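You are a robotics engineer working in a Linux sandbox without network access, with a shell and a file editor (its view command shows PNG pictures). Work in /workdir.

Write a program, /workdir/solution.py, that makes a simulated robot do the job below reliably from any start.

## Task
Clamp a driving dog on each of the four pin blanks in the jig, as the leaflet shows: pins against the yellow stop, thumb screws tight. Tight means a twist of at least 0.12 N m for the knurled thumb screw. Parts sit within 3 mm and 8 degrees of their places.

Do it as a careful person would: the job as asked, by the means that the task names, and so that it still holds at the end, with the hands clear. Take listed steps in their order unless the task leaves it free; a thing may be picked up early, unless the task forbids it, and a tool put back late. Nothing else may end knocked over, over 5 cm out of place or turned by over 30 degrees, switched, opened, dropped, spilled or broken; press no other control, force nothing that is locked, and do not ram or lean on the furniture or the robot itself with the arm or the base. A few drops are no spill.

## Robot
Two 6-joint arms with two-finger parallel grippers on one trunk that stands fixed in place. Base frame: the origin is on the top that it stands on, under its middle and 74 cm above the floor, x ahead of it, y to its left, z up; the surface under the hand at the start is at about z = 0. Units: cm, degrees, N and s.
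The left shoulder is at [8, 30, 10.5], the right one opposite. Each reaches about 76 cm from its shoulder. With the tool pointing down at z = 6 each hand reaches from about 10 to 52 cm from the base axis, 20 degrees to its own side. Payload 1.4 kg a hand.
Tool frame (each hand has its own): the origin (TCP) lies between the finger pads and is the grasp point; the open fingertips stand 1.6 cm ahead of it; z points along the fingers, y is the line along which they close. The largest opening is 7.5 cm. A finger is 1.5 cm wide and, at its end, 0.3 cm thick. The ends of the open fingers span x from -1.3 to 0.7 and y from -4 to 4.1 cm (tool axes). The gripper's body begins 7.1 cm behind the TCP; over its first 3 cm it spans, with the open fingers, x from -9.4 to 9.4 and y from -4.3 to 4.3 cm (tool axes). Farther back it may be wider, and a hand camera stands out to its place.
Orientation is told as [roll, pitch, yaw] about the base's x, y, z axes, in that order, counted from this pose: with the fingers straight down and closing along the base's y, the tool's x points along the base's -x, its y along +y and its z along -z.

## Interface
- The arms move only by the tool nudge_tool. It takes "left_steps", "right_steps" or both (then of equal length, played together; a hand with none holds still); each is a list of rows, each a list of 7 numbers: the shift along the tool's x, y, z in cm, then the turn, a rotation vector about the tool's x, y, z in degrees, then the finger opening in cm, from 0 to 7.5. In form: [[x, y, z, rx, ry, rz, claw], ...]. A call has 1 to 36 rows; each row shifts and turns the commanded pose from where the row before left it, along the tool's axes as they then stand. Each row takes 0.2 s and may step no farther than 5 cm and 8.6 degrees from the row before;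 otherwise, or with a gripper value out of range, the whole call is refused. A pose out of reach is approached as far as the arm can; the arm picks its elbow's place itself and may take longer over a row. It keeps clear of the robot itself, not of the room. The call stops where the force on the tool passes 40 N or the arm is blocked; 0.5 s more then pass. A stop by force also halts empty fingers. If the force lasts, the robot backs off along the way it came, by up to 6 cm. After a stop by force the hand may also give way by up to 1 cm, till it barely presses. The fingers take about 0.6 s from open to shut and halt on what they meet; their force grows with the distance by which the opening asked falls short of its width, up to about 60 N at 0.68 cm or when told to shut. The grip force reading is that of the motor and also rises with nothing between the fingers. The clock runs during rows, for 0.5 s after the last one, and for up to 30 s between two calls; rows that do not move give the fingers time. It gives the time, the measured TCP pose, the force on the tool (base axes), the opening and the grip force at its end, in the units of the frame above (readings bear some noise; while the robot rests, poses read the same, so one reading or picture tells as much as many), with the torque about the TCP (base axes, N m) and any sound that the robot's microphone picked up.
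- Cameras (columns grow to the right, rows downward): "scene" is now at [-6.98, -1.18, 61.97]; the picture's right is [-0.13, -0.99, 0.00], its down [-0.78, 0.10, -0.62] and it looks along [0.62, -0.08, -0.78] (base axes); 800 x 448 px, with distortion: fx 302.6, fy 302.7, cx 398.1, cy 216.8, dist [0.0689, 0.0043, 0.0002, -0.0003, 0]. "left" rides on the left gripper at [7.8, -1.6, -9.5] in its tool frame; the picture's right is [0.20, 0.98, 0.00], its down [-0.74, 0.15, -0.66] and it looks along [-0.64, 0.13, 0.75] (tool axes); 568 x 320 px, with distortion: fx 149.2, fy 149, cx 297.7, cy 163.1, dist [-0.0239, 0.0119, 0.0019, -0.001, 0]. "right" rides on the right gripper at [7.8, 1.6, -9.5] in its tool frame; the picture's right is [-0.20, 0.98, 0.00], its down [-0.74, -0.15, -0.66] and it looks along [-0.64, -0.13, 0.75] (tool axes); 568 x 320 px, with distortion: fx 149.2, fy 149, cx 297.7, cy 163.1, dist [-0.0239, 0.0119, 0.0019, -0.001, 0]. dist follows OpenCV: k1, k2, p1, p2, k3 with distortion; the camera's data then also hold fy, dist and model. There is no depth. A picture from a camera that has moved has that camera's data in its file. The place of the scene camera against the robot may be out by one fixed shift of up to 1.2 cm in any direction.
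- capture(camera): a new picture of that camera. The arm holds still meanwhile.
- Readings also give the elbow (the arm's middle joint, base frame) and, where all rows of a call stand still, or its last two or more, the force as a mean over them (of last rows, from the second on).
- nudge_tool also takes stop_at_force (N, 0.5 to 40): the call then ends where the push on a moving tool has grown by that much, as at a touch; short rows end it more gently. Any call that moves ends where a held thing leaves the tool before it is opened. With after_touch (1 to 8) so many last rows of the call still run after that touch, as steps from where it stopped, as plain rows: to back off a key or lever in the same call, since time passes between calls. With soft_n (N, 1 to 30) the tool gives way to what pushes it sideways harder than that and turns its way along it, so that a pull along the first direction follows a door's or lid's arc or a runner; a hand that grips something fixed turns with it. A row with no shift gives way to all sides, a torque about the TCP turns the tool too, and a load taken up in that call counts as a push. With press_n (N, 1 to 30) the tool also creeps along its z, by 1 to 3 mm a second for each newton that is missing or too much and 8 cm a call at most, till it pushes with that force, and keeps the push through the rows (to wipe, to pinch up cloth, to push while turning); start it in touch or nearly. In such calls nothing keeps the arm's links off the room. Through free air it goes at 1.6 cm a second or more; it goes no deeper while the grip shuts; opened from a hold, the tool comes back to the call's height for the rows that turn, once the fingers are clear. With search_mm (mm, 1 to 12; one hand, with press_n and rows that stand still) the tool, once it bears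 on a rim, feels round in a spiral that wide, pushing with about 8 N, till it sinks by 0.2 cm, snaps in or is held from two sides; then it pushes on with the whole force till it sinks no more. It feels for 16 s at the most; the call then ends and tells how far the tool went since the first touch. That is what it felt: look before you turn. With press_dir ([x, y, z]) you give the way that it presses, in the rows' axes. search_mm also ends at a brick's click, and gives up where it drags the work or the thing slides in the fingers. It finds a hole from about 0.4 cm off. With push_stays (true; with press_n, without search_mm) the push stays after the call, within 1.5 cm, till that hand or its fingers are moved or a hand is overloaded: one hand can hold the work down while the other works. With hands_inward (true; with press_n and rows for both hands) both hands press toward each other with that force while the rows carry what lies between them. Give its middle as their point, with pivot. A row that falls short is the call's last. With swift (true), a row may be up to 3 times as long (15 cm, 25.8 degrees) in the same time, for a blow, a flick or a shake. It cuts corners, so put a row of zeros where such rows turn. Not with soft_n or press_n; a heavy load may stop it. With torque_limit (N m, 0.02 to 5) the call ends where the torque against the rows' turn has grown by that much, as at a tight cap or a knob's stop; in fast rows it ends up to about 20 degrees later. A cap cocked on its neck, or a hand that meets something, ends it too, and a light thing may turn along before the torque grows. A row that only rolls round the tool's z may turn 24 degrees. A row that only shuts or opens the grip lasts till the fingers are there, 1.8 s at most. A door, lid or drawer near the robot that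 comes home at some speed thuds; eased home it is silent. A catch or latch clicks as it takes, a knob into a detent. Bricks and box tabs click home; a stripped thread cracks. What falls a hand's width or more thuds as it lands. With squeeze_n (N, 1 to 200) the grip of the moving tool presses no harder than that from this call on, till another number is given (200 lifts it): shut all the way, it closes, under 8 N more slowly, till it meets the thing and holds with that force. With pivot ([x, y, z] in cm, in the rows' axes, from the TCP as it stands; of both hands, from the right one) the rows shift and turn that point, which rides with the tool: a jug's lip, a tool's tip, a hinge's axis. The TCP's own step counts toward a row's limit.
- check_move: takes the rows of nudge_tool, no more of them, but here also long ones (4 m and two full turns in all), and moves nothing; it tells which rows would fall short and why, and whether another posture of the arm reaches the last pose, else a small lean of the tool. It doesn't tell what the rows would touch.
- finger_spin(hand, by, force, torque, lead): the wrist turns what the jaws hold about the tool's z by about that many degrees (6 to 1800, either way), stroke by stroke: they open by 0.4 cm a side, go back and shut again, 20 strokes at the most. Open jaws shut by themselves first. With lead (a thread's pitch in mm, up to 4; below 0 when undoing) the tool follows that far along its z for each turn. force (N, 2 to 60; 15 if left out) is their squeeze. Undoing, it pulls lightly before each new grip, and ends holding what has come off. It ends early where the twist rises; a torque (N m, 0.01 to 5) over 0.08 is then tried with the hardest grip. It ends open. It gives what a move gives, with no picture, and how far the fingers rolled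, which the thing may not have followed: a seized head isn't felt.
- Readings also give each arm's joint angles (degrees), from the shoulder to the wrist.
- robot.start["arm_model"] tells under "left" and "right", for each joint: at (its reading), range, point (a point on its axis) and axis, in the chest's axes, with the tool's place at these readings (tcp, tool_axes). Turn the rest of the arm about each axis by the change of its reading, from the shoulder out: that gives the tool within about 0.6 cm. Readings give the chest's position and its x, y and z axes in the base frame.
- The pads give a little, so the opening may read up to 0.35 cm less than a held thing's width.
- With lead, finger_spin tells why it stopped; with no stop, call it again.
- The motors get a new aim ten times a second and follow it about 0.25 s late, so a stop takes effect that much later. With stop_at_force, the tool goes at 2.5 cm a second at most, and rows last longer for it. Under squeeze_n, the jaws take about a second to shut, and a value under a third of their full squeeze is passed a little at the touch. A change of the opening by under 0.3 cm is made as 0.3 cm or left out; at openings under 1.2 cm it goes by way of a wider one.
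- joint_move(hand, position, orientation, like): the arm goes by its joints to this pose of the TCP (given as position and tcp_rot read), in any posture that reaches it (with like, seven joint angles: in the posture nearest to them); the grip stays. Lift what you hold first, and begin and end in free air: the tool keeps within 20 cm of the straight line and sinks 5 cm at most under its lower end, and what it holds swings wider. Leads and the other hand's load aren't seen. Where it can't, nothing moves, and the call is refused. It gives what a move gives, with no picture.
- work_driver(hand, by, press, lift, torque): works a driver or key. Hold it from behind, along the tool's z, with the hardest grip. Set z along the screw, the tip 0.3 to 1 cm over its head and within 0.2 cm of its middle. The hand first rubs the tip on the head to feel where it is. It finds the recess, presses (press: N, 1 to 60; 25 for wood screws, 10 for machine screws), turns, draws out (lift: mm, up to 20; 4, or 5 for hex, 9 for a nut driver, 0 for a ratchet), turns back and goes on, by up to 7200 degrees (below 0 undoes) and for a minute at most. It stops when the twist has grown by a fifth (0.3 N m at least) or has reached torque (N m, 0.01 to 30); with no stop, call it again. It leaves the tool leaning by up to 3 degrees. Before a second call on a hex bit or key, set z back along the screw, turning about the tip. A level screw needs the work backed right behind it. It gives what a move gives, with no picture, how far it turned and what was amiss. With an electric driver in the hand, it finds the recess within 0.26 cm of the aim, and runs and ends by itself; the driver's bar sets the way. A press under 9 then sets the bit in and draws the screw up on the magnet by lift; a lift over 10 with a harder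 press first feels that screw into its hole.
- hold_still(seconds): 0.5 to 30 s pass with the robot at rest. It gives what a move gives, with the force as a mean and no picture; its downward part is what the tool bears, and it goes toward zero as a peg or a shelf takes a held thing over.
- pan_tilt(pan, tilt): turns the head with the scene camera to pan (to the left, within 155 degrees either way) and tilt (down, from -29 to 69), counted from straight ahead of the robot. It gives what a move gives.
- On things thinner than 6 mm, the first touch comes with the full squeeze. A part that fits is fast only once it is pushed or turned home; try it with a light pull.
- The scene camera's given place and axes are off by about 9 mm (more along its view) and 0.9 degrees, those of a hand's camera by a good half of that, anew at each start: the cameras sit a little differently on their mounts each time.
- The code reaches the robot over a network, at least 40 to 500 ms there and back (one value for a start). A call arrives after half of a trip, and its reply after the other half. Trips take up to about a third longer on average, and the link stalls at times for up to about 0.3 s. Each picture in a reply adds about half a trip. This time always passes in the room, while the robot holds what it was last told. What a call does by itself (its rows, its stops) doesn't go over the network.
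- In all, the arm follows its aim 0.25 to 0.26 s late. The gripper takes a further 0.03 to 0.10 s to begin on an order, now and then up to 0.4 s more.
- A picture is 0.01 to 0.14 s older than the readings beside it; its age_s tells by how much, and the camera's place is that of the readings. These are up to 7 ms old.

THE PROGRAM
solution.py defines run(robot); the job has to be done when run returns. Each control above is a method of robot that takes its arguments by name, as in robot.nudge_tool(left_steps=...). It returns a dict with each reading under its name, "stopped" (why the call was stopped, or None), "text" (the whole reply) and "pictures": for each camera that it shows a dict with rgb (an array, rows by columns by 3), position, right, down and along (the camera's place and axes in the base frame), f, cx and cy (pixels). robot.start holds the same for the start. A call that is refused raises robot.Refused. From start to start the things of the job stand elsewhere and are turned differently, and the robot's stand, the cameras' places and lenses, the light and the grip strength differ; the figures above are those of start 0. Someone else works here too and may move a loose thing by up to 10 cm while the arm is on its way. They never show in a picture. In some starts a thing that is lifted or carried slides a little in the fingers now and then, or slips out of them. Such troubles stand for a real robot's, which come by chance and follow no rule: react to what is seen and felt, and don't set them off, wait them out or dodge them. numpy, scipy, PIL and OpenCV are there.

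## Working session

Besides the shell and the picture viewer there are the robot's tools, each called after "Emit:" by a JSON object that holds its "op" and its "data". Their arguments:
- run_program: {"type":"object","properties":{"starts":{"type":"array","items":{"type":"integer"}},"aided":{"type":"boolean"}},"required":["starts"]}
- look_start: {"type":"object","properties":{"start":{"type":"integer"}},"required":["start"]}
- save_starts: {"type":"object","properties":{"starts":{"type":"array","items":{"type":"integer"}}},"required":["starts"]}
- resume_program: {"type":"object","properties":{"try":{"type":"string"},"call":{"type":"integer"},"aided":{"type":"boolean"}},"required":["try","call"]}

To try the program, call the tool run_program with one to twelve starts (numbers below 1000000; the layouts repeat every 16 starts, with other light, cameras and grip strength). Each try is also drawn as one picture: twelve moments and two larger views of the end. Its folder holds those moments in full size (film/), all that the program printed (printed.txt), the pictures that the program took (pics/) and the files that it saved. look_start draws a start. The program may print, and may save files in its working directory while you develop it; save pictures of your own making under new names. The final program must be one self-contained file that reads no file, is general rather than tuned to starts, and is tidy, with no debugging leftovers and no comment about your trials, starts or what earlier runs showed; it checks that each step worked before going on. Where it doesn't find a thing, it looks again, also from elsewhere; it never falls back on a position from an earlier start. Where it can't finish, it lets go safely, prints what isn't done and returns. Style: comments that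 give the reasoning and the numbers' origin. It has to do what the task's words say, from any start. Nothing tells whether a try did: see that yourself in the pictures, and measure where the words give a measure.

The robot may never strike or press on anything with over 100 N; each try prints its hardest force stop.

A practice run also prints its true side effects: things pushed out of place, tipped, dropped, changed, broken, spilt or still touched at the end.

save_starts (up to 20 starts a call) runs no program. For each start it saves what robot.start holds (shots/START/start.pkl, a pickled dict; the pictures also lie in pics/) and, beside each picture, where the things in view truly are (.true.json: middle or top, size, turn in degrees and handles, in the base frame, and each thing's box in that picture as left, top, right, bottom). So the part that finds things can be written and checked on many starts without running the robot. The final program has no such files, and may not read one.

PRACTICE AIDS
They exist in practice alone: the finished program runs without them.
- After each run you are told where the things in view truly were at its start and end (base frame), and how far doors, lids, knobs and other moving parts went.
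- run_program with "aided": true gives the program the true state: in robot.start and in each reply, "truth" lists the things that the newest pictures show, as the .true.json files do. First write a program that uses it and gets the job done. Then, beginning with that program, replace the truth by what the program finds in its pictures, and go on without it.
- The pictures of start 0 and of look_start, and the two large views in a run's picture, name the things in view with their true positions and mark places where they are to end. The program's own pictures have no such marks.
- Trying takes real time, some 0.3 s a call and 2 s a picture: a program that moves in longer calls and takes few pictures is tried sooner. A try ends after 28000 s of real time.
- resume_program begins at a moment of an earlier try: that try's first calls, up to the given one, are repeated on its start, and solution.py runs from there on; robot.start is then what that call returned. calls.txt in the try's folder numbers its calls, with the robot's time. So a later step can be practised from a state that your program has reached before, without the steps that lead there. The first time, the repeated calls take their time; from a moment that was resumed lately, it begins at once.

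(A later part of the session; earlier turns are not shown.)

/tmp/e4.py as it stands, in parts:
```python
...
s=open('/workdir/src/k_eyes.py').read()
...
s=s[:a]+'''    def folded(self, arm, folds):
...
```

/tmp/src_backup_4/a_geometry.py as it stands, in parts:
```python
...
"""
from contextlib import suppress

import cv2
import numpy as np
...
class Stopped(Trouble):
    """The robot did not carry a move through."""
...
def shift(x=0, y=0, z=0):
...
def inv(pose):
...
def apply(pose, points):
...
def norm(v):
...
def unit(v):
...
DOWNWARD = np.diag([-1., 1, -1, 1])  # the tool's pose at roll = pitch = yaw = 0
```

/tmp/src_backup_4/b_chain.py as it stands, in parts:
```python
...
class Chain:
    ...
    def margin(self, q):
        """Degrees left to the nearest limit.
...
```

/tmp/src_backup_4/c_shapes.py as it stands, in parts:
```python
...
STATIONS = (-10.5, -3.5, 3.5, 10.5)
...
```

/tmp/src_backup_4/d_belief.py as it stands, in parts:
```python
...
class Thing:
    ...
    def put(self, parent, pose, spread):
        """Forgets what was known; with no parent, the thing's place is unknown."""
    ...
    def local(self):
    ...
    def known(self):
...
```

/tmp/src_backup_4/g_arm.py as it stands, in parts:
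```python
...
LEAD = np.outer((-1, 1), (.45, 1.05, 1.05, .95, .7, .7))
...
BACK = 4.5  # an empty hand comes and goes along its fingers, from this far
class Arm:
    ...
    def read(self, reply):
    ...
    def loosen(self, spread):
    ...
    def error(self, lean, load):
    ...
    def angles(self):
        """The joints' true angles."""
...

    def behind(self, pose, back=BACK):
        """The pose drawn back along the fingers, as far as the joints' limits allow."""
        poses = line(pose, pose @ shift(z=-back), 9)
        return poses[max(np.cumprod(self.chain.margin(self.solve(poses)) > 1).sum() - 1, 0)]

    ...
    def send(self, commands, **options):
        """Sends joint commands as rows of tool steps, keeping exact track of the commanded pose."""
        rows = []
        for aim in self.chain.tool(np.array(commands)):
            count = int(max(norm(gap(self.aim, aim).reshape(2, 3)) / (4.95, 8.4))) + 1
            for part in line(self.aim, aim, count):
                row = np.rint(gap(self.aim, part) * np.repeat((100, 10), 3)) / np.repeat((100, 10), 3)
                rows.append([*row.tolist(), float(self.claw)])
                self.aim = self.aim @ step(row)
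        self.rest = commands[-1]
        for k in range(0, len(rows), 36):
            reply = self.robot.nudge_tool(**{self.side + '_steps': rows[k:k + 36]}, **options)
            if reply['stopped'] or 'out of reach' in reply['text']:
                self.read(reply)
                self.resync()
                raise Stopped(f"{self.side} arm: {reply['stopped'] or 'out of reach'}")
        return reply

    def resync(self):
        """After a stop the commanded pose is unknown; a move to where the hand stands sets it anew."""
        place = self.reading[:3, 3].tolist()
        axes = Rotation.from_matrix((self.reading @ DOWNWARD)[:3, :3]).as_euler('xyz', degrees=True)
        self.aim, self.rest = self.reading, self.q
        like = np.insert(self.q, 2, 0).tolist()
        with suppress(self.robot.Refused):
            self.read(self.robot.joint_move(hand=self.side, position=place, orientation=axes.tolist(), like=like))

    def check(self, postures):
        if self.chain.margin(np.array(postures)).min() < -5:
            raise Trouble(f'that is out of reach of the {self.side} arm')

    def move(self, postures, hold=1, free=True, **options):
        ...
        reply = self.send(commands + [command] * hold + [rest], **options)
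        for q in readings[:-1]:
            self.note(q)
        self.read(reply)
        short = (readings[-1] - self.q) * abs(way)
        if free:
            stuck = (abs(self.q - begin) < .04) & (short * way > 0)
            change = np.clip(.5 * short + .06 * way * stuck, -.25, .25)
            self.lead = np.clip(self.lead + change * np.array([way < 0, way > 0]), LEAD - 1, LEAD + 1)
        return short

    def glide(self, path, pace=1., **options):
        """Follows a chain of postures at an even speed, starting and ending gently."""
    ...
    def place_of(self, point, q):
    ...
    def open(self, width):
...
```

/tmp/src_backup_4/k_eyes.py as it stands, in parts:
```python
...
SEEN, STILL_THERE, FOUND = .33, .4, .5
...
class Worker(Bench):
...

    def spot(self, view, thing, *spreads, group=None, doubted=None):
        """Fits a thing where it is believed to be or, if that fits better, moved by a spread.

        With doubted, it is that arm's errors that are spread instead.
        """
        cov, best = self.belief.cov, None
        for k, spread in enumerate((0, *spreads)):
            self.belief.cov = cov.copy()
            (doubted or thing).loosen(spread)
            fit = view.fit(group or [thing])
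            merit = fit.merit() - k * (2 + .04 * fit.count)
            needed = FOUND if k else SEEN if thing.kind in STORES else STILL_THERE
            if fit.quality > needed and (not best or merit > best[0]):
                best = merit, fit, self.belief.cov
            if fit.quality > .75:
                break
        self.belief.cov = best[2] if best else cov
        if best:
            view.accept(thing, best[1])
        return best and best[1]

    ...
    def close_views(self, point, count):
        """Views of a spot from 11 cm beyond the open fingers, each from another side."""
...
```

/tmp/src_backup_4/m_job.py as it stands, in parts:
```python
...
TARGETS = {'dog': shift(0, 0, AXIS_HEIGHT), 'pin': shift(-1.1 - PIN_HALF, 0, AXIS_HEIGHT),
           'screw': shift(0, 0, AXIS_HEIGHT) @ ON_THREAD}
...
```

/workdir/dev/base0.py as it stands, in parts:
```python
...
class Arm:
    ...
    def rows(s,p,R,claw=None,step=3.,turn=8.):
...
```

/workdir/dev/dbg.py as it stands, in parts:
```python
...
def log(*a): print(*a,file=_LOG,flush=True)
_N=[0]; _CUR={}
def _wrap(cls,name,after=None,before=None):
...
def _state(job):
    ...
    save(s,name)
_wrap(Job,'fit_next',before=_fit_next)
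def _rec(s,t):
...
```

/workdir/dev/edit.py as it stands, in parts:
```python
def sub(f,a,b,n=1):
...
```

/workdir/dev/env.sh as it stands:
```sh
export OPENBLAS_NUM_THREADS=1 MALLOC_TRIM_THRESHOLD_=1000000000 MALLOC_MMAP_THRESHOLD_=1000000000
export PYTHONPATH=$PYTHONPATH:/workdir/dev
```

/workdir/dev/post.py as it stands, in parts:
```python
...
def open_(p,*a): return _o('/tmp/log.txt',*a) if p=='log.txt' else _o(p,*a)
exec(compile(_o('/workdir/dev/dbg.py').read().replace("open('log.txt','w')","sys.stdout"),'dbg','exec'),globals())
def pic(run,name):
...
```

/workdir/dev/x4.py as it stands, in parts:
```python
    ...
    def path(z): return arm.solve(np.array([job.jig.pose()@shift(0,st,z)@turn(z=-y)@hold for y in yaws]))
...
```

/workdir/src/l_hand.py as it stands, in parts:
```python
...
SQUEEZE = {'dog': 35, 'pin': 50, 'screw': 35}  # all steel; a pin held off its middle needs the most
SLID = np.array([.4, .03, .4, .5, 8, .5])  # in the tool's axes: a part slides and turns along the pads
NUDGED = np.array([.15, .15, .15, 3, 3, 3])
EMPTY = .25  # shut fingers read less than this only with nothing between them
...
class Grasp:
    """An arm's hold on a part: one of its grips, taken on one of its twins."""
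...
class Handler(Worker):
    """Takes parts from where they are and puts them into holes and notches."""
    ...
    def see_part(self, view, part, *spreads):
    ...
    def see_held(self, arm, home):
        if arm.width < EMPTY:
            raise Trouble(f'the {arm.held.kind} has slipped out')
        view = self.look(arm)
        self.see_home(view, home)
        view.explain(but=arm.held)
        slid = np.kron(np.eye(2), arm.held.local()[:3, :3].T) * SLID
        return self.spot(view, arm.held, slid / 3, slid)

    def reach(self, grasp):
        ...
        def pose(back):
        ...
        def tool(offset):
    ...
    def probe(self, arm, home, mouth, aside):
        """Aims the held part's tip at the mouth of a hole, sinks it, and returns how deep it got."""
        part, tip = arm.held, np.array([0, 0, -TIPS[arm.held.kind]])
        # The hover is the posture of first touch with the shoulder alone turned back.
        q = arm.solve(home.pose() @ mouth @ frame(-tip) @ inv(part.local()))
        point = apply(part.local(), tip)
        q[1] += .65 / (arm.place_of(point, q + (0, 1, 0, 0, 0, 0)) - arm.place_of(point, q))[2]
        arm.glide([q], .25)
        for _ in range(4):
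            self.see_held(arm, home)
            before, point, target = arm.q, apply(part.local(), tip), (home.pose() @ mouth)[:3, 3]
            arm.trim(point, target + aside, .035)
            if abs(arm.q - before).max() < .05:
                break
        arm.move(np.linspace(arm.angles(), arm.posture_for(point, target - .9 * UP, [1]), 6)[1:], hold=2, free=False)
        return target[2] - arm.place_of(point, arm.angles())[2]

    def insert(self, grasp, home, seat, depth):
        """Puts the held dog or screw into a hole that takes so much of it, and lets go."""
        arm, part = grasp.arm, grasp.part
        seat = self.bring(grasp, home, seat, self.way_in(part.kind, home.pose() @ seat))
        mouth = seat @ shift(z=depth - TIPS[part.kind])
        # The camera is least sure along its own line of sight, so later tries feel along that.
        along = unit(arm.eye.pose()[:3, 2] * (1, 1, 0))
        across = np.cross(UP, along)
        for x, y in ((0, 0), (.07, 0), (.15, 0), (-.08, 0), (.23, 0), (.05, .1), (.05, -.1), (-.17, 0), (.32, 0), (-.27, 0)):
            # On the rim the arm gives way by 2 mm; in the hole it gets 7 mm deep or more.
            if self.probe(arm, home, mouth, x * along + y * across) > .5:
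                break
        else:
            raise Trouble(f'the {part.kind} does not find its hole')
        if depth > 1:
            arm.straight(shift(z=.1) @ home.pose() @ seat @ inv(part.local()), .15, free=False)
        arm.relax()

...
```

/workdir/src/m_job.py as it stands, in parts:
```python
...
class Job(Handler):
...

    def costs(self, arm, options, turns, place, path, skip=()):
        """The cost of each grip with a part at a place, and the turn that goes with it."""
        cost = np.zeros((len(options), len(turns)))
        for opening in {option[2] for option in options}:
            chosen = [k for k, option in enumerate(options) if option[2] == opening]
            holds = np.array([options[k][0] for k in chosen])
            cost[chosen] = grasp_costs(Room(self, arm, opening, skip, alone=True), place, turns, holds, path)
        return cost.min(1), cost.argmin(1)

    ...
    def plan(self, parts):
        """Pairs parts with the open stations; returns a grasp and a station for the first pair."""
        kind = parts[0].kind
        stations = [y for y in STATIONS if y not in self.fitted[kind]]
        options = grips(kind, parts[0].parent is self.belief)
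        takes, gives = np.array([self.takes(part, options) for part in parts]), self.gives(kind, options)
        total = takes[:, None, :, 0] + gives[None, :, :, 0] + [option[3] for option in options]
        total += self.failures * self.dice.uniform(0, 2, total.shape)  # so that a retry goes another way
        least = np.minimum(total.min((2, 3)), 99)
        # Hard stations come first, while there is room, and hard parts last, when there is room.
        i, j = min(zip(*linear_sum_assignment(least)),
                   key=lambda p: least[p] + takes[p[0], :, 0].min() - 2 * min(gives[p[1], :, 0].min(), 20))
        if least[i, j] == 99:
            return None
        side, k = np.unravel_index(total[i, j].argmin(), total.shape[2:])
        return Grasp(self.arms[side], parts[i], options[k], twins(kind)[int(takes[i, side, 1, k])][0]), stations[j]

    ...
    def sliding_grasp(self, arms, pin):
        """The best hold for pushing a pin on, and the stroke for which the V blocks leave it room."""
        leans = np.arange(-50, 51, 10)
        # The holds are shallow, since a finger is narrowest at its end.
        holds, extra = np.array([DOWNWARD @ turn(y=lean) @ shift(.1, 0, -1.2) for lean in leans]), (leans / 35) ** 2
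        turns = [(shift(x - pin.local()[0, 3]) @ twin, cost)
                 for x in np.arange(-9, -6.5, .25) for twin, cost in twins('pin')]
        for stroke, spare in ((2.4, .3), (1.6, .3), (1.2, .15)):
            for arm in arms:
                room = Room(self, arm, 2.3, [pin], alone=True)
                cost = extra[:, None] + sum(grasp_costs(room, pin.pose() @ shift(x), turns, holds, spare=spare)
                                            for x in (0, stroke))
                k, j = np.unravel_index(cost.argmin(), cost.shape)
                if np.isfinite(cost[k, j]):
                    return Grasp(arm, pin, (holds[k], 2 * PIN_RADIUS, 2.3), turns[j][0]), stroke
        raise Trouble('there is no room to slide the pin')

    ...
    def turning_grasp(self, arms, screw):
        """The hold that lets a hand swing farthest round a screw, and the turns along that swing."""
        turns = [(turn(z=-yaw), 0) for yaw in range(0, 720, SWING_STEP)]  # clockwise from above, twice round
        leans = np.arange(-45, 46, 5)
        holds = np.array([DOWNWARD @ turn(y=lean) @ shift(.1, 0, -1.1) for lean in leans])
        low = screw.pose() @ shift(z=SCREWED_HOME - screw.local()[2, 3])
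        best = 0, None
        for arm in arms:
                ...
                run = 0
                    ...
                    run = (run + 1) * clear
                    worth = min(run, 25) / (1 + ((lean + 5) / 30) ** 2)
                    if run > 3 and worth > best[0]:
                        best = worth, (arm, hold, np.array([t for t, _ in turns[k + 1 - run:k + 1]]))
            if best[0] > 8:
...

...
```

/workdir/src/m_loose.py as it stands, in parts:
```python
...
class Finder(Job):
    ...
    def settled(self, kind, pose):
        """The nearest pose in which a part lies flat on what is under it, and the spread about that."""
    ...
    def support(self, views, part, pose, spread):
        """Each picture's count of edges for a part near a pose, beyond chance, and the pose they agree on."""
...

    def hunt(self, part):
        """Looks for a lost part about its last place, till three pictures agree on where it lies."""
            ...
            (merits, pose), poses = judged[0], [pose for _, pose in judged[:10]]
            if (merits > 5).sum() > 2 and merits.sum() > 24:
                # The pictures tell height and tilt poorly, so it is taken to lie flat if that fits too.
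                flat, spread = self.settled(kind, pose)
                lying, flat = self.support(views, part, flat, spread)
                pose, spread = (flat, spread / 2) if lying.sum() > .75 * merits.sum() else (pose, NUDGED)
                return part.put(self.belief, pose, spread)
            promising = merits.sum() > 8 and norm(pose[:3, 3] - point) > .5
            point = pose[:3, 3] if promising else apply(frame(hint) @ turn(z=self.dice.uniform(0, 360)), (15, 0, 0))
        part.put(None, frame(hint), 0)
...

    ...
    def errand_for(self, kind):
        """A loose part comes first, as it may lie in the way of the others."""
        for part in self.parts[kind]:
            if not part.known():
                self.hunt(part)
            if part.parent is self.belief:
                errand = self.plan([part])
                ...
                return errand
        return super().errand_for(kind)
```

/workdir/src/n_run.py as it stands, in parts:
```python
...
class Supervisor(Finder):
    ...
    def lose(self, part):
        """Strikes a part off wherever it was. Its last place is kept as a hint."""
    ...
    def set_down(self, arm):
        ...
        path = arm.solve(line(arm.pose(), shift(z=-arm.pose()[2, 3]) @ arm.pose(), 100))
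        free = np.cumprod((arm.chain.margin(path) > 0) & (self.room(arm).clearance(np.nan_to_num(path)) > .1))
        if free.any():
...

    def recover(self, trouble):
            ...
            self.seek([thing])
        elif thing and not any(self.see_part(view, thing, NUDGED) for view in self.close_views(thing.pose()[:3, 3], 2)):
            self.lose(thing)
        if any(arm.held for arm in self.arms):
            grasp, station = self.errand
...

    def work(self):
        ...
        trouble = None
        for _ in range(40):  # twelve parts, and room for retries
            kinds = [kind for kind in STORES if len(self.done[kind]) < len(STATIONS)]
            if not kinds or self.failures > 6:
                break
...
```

```bash
cd /workdir; . dev/env.sh; at=$(grep -n '^HUNT' runs/030_start205/log.txt | head -1 | cut -d: -f1); tail -n +$((at+57)) runs/030_start205/log.txt | grep -v "^SAVED\|fingers q=\(1\|0.[89]\)\|n=0 \|dog block q\|leaflet q=0.[5-9]\|pin rest q=0.[5-9]" | sed 's/\[ */[/g; s/  */ /g; s/ lead.*//; s/short \[[^]]*\]//' | cut -c1-130 | awk '/move left/{f=1} f||/RECOVER|PLAN|STOPOVER|grip|HUNT|FOUND/' | head -50
```

```text
 grip 2.04
PLAN screw 2 -> 10.5 right w=2.18 hold [0. 0.64 0.78] z [0.71 -0.01 -0.71]
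 grip 2.06
RECOVER the screw is not seen where it should be ['fit_next', 'tighten', 'reach']
HUNT screw [36.5 -7.89 9.03]
 move left n=11  q [46.3 25.3 77.3 85.2 91.7 -93.4] tw 0.08 w 2.34
-- view 155 left call 512 [34.48 4.39 10.83]
 jig q=0.67 n=380 s=2.2 moved [0.37 0.31 -0.32 0.15 0.19 0.07] z -0.03
 move left n=30  q [28. 26.8 75.3 85.6 91.5 87.5] tw -0.09 w 7.5
-- view 156 left call 514 [36.76 6.53 11.14]
 jig q=0.87 n=41 s=6.7 moved [0.2 -0.19 0.15 -0.2 -0.1 0.34] z -0.04
 move left n=2  q [29.5 26.9 72.4 87.3 91.7 89.9] tw -0.07 w 7.5
-- view 157 left call 516 [36.86 5.81 12.3 ]
 jig q=0.80 n=57 s=0.2 moved [0. -0.01 0.01 -0.02 -0.02 -0.02] z -0.04
 move left n=30  q [46.9 27.3 72.4 87.2 91.9 -92.4] tw 0.04 w 7.5
-- view 158 left call 518 [34.76 3.41 12. ]
 jig q=0.73 n=420 s=2.1 moved [0.02 0.1 -0.05 0.06 0.03 -0.16] z -0.04
FOUND screw [35.94 4.32 1.1 ] tilt 89.0
PLAN screw 2 -> 10.5 left w=2.18 hold [0. 1. 0.03] z [-0.02 0.11 -0.99]
 TEXT left hand out of reach, approached as far as the arm can: row 4 (row 4: joint 4 at its end (1 is at the shoulder); short by 
RECOVER left arm: out of reach ['fit_next', 'fetch', 'take', 'reach', 'go', 'glide', 'move', 'send']
PLAN screw 2 -> 10.5 left w=2.18 hold [0. 1.25 0.06] z [-0.02 0.11 -0.99]
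 TEXT left hand out of reach, approached as far as the arm can: row 2 (row 2: joint 4 at its end (1 is at the shoulder); short by 
RECOVER left arm: out of reach ['fit_next', 'fetch', 'take', 'reach', 'go', 'glide', 'move', 'send']
PLAN screw 2 -> 10.5 left w=2.18 hold [0. 1. 0.03] z [-0.02 0.11 -0.99]
 TEXT left hand out of reach, approached as far as the arm can: row 2 (row 2: joint 4 at its end (1 is at the shoulder); short by 
RECOVER left arm: out of reach ['fit_next', 'fetch', 'take', 'reach', 'go', 'glide', 'move', 'send']
PLAN screw 2 -> 10.5 left w=2.18 hold [0. 1.25 0.06] z [-0.02 0.11 -0.99]
 TEXT left hand out of reach, approached as far as the arm can: row 2 (row 2: joint 4 at its end (1 is at the shoulder); short by 
RECOVER left arm: out of reach ['fit_next', 'fetch', 'take', 'reach', 'go', 'glide', 'move', 'send']
PLAN screw 2 -> 10.5 left w=2.18 hold [-0.24 1.33 -0.33] z [0.14 0.15 -0.98]
 move left n=6  q [47.4 38.7 68.5 81.5 103.2 -29. ] tw -0.05 w 3.3
-- view 159 left call 529 [34.91 3.72 6.59]
 jig q=0.60 n=537 s=3.3 moved [-0.07 -0.26 0.15 0.2 -0.66 -0.07] z -0.04
 screw block q=0.82 n=69 s=0.5 moved [-0. 0. -0.03 0. -0.02 0. ] z -0.06
 screw q=0.64 n=43 s=0.5 moved [0.03 -0. -0.2 0.02 -0.13 -0. ] in jig [-1.06 22.93 1.12] [14.01 -55.55 1.01]
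 move left n=4  q [47.2 38.5 72.4 77.1 104.5 -29.5] tw 0.0 w 3.3
-- view 160 left call 531 [35.46 4.22 4.94]
 jig q=0.61 n=535 s=4.1 moved [0.11 0.06 -0.01 -0.01 -0.01 0.12] z -0.03
 screw block q=0.75 n=25 s=0.0 moved [0. -0.01 0. -0. 0. 0.01] z -0.05
 screw q=0.65 n=48 s=0.1 moved [0.01 0. -0.01 0.04 0.04 0. ] in jig [-1.06 22.94 1.12] [14.05 -55.54 0.97]
 move left n=7  q [46.4 39.3 77.2 71.7 104.3 -30.1] tw 0.02 w 3.3
 move left n=1  q [46.4 39.2 77.3 71.7 104.3 -30.1] tw 0.05 w 3.3
 move left n=1  q [46.3 39.2 77.3 71.7 104.4 -30.2] tw 0.01 w 3.3
 move left n=1  q [46.3 39.2 77.3 71.6 104.5 -30.1] tw -0.04 w 3.3
 move left n=1  q [46.4 39.1 77.3 71.6 104.4 -30.2] tw 0.01 w 3.3
 trim left 0.035
 grip 2.06
 move left n=6  q [46.3 38. 72.3 77.1 104.4 -30.2] tw -0.03 w 2.06
 move left n=23  q [48.5 6.1 135.8 -37.3 91.3 -1.4] tw 0.05 w 2.06
```

```bash
cd /workdir; . dev/env.sh; cp -r src /tmp/src_backup_5; sed -i 's/arm\.chain\.margin(/arm.margin(/g; s/self\.chain\.margin(/self.margin(/g' src/*.py; cat > /tmp/e.py <<'E'
import sys; sys.path.insert(0,'/workdir/dev')
from edit import sub
sub('g_arm.py','''    def behind(self, pose, back=BACK):''','''    def margin(self, postures):
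        """Degrees left to the nearest limit. The limits hold for the readings, not the true angles."""
        return self.chain.margin(postures - self.error(0, self.load))

    def behind(self, pose, back=BACK):''')
sub('g_arm.py','''        for k in range(0, len(rows), 36):
            reply = self.robot.nudge_tool(**{self.side + '_steps': rows[k:k + 36]}, **options)
            if reply['stopped'] or 'out of reach' in reply['text']:
                self.read(reply)
                self.resync()
                raise Stopped(f"{self.side} arm: {reply['stopped'] or 'out of reach'}")
        return reply

    def resync(self):
        """After a stop the commanded pose is unknown; a move to where the hand stands sets it anew."""
        place = self.reading[:3, 3].tolist()
        axes = Rotation.from_matrix((self.reading @ DOWNWARD)[:3, :3]).as_euler('xyz', degrees=True)
        self.aim, self.rest = self.reading, self.q
        like = np.insert(self.q, 2, 0).tolist()
        with suppress(self.robot.Refused):
            self.read(self.robot.joint_move(hand=self.side, position=place, orientation=axes.tolist(), like=like))
''','''        for k in range(0, len(rows), 36):
            reply = self.robot.nudge_tool(**{self.side + '_steps': rows[k:k + 36]}, **options)
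            if reply['stopped'] or 'out of reach' in reply['text']:
                self.read(reply)
                self.aim, self.rest = self.reading, self.q
                self.resync()
                if reply['stopped'] or abs(self.q - commands[-1]).max() > 4 or rows[k + 36:]:
                    raise Stopped(f"{self.side} arm: {reply['stopped'] or 'out of reach'}")
        return reply

    def resync(self):
        """Sets the commanded pose anew, by a move to where the hand stands."""
        place = self.reading[:3, 3].tolist()
        axes = Rotation.from_matrix((self.reading @ DOWNWARD)[:3, :3]).as_euler('xyz', degrees=True)
        like = np.insert(self.q, 2, 0).tolist()
        with suppress(self.robot.Refused):
            reply = self.robot.joint_move(hand=self.side, position=place, orientation=axes.tolist(), like=like)
            self.aim, self.rest = self.reading, self.q
            self.read(reply)
''')
sub('g_arm.py','''        for aim in self.chain.tool(np.array(commands)):''','''        commands = np.clip(commands, self.chain.low + .2, self.chain.high - .2)
        for aim in self.chain.tool(commands):''')
sub('g_arm.py','''            self.lead = np.clip(self.lead + change * np.array([way < 0, way > 0]), LEAD - 1, LEAD + 1)
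''','''            self.lead = np.clip(self.lead + change * np.array([way < 0, way > 0]), LEAD - 1, LEAD + 1)
            if abs(short).max() > .7:  # close to its own body, the robot shifts the command without a word
                self.resync()
''')
sub('k_eyes.py','''    def spot(self, view, thing, *spreads, group=None, doubted=None):
        """Fits a thing where it is believed to be or, if that fits better, moved by a spread.

        With doubted, it is that arm's errors that are spread instead.
        """''','''    def spot(self, view, thing, *spreads, group=None, doubted=None, found=FOUND):
        """Fits a thing where it is believed to be or, if that fits better, moved by a spread.

        With doubted, it is that arm's errors that are spread instead.
        """''')
sub('k_eyes.py','needed = FOUND if k else','needed = found if k else')
sub('l_hand.py','''SLID = np.array([.4, .03, .4, .5, 8, .5])  # in the tool's axes: a part slides and turns along the pads
''','')
sub('l_hand.py','''        slid = np.kron(np.eye(2), arm.held.local()[:3, :3].T) * SLID
        return self.spot(view, arm.held, slid / 3, slid)
''','''        # A part can only slide and turn along the pads, and it is its weight that makes it slide.
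        closing, down = np.array([0., 1, 0]), unit(-arm.pose()[2, :3] * (1, 0, 1))
        place = arm.held.local()
        steps = np.kron(np.eye(2), place[:3, :3].T) @ np.transpose([
            [*down, 0, 0, 0], [*np.cross(closing, down), 0, 0, 0],
            [*np.radians(np.cross(closing, place[:3, 3])), *closing]])
        return self.spot(view, arm.held, steps * (.5, .04, 2), steps * (.6, .3, 8), found=SEEN)
''')
sub('l_hand.py','''        return target[2] - arm.place_of(point, arm.angles())[2]
''','''        # An arm that bears on the rim bends by up to 5 mm, which its readings miss; a picture doesn't.
        kept = self.belief.x.copy(), self.belief.cov.copy()
        arm.loosen(.4)
        self.see_held(arm, home)
        depth = -apply(inv(home.pose() @ mouth) @ part.pose(), tip) @ mouth[2, :3]
        self.belief.x, self.belief.cov = kept
        return depth
''')
sub('l_hand.py','''            # On the rim the arm gives way by 2 mm; in the hole it gets 7 mm deep or more.
            if self.probe(arm, home, mouth, x * along + y * across) > .5:''','''            if self.probe(arm, home, mouth, x * along + y * across) > .45:''')
sub('m_job.py','''    def costs(self, arm, options''','''    def whim(self, shape):
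        """Random costs that grow with each failure, so that a retry goes another way."""
        return self.failures * self.dice.uniform(0, 2, shape)

    def costs(self, arm, options''')
sub('m_job.py','''        total += self.failures * self.dice.uniform(0, 2, total.shape)  # so that a retry goes another way
''','''        total += self.whim(total.shape)
''')
sub('m_job.py','''                k, j = np.unravel_index(cost.argmin(), cost.shape)
                if np.isfinite(cost[k, j]):
                    return Grasp(arm, pin,''','''                k, j = np.unravel_index((cost + self.whim(cost.shape)).argmin(), cost.shape)
                if np.isfinite(cost[k, j]):
                    return Grasp(arm, pin,''')
sub('m_job.py','''                    worth = min(run, 25) / (1 + ((lean + 5) / 30) ** 2)
''','''                    worth = min(run, 25) / (1 + ((lean + 5) / 30) ** 2) + self.whim(())
''')
sub('n_run.py','''        elif thing and not any(self.see_part(view, thing, NUDGED) for view in self.close_views(thing.pose()[:3, 3], 2)):
            self.lose(thing)
''','''        elif thing:  # one sighting of so small a part may be chance
            sightings = (self.see_part(view, thing, NUDGED) for view in self.close_views(thing.pose()[:3, 3], 3))
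            if len(list(islice(filter(None, sightings), 2))) < 2:
                self.lose(thing)
''')
sub('a_geometry.py','from contextlib import suppress\n','from contextlib import suppress\nfrom itertools import islice\n')
sub('n_run.py','self.failures > 6','self.failures > 9')
sub('n_run.py','range(40):  # twelve','range(50):  # twelve')
E
python /tmp/e.py; cat dev/edit.py; grep -n "margin(" src/*.py | cut -c1-140
```

```text
def sub(f,a,b,n=1):
    f='/workdir/src/'+f if '/' not in f else f
    s=open(f).read(); assert a in s,(f,a); open(f,'w').write(s.replace(a,b) if n==0 else s.replace(a,b,n))
src/b_chain.py:101:    def margin(self, q):
src/g_arm.py:102:    def margin(self, postures):
src/g_arm.py:104:        return self.chain.margin(postures - self.error(0, self.load))
src/g_arm.py:109:        return poses[max(np.cumprod(self.margin(self.solve(poses)) > 1).sum() - 1, 0)]
src/g_arm.py:156:        if self.margin(np.array(postures)).min() < -5:
src/g_arm.py:215:        self.glide(path if self.margin(path).min() > -2 else [self.posture_for((0, 0, 0), goal[:3, 3], [1])], .2)
src/h_room.py:101:        return nodes[self.arm.margin(nodes) > 3]
src/i_grasp.py:55:    margin = arm.margin(postures).min(0)
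src/k_eyes.py:55:        return postures[np.argmax(np.where(arm.margin(postures) > 3, worth, -99))]
src/k_eyes.py:62:        postures = postures[arm.margin(postures) > 3]
src/k_eyes.py:107:            fine = arm.margin(postures) > 5
src/n_run.py:53:        free = np.cumprod((arm.margin(path) > 0) & (self.room(arm).clearance(np.nan_to_num(path)) > .1))
```

```bash
cd /workdir; . dev/env.sh; cat > /tmp/e.py <<'E'
import sys; sys.path.insert(0,'/workdir/dev')
from edit import sub
sub('l_hand.py',"part.pose(), tip) @ mouth[2, :3]","part.pose(), tip)[2]")
sub('m_loose.py','''            if (merits > 5).sum() > 2 and merits.sum() > 24:
                # The pictures tell height and tilt poorly, so it is taken to lie flat if that fits too.
                flat, spread = self.settled(kind, pose)
                lying, flat = self.support(views, part, flat, spread)
                pose, spread = (flat, spread / 2) if lying.sum() > .75 * merits.sum() else (pose, NUDGED)
                return part.put(self.belief, pose, spread)
''','''            if (merits > 5).sum() > 2 and merits.sum() > 24:
                if not self.reseat(part, pose):
                    # The pictures tell height and tilt poorly, so it is taken to lie flat if that fits too.
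                    flat, spread = self.settled(kind, pose)
                    lying, flat = self.support(views, part, flat, spread)
                    part.put(self.belief, *(flat, spread / 2) if lying.sum() > .75 * merits.sum() else (pose, NUDGED))
                return
''')
sub('m_loose.py','''    def hunt(self, part):''','''    def reseat(self, part, pose):
        """Tells whether a part is in its place at an open station after all, and if so enters it there."""
        kind, local = part.kind, inv(self.jig.pose()) @ pose
        axis = 2 if kind == 'screw' else 0
        for y in set(STATIONS) - self.fitted[kind].keys():
            # A pin may be any way along, and a screw any way down its thread.
            miss = (local - shift(y=y) @ TARGETS[kind])[:3, 3] * (kind != 'pin', 1, .4 if kind == 'screw' else 1)
            if norm(miss) < .35 and abs(local[axis, axis]) > .98 and (kind == 'pin' or local[2, 2] > .98):
                self.fitted[kind][y] = part
                part.put(self.jig, local, NUDGED / 2)
                if kind == 'pin':
                    part.put(self.jig, *self.lying(part, y))
        return part.known()

    def hunt(self, part):''')
sub('m_loose.py','''            if not part.known():
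                self.hunt(part)
            if part.parent is self.belief:''','''            if part.parent is self.belief:''')
sub('m_loose.py','''        return super().errand_for(kind)
''','''        return super().errand_for(kind)

    def fit_next(self, kind):
        for part in self.parts[kind]:
            if not part.known():
                self.hunt(part)
        super().fit_next(kind)
''')
sub('/workdir/dev/dbg.py','''_wrap(Job,'fit_next',before=_fit_next)''','''_wrap(Finder,'fit_next',before=_fit_next)
_see_held=Handler.see_held
def see_held(s,arm,home):
    import copy
    st=_state(s); st.pop('start'); st=copy.deepcopy(st)
    try: return _see_held(s,arm,home)
    finally:
        if arm.held and arm.held.kind!='pin' and 'pictures' in s.robot.last and arm.side in s.robot.last['pictures']:
            objs=[s.belief]+s.things; os.makedirs('held',exist_ok=True)
            pickle.dump((st,arm.side,[k for k,o in enumerate(objs) if o is home][0],s.robot.last['pictures'][arm.side],arm.held.local()),open(f'held/{_N[0]:03d}.pkl','wb'))
Handler.see_held=see_held
_wrap(Arm,'resync',before=lambda s:log('   resync'))''')
E
python /tmp/e.py; python dev/build.py dev/dbg.py dev/x8.py; cd dev; timeout 500 python dry.py 3 2>&1 | tail -5
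```

```text
  !! -0.2 70.6 right ['glide', 'go', 'reach', 'reach', 'take'] [[-2.0, 22.0, 74.0, 81.0, 90.0, 1.0], [-61.0, 19.0, 86.0, 68.0, 92.0, 12.0]]
 | r1 l8 | r2 l8 | r0 l15
   pin | r2 l7 sr2.4 sr2.4 | r3 l0 sr2.4 sr2.4 | r0 l7 sr2.4 sr2.4 | r1 l7 sr2.4 sr2.4
   screw | r1 l7 tr25/5 | r0 l7 tr25/5 | r2 l7 tr25/5 | r3 l7 tr25/5
   ext +x+y-x-y [52.8  9.5 10.6 77.4] worst -0.21 ['reach', 'reach'] rows 3038 time 155
```

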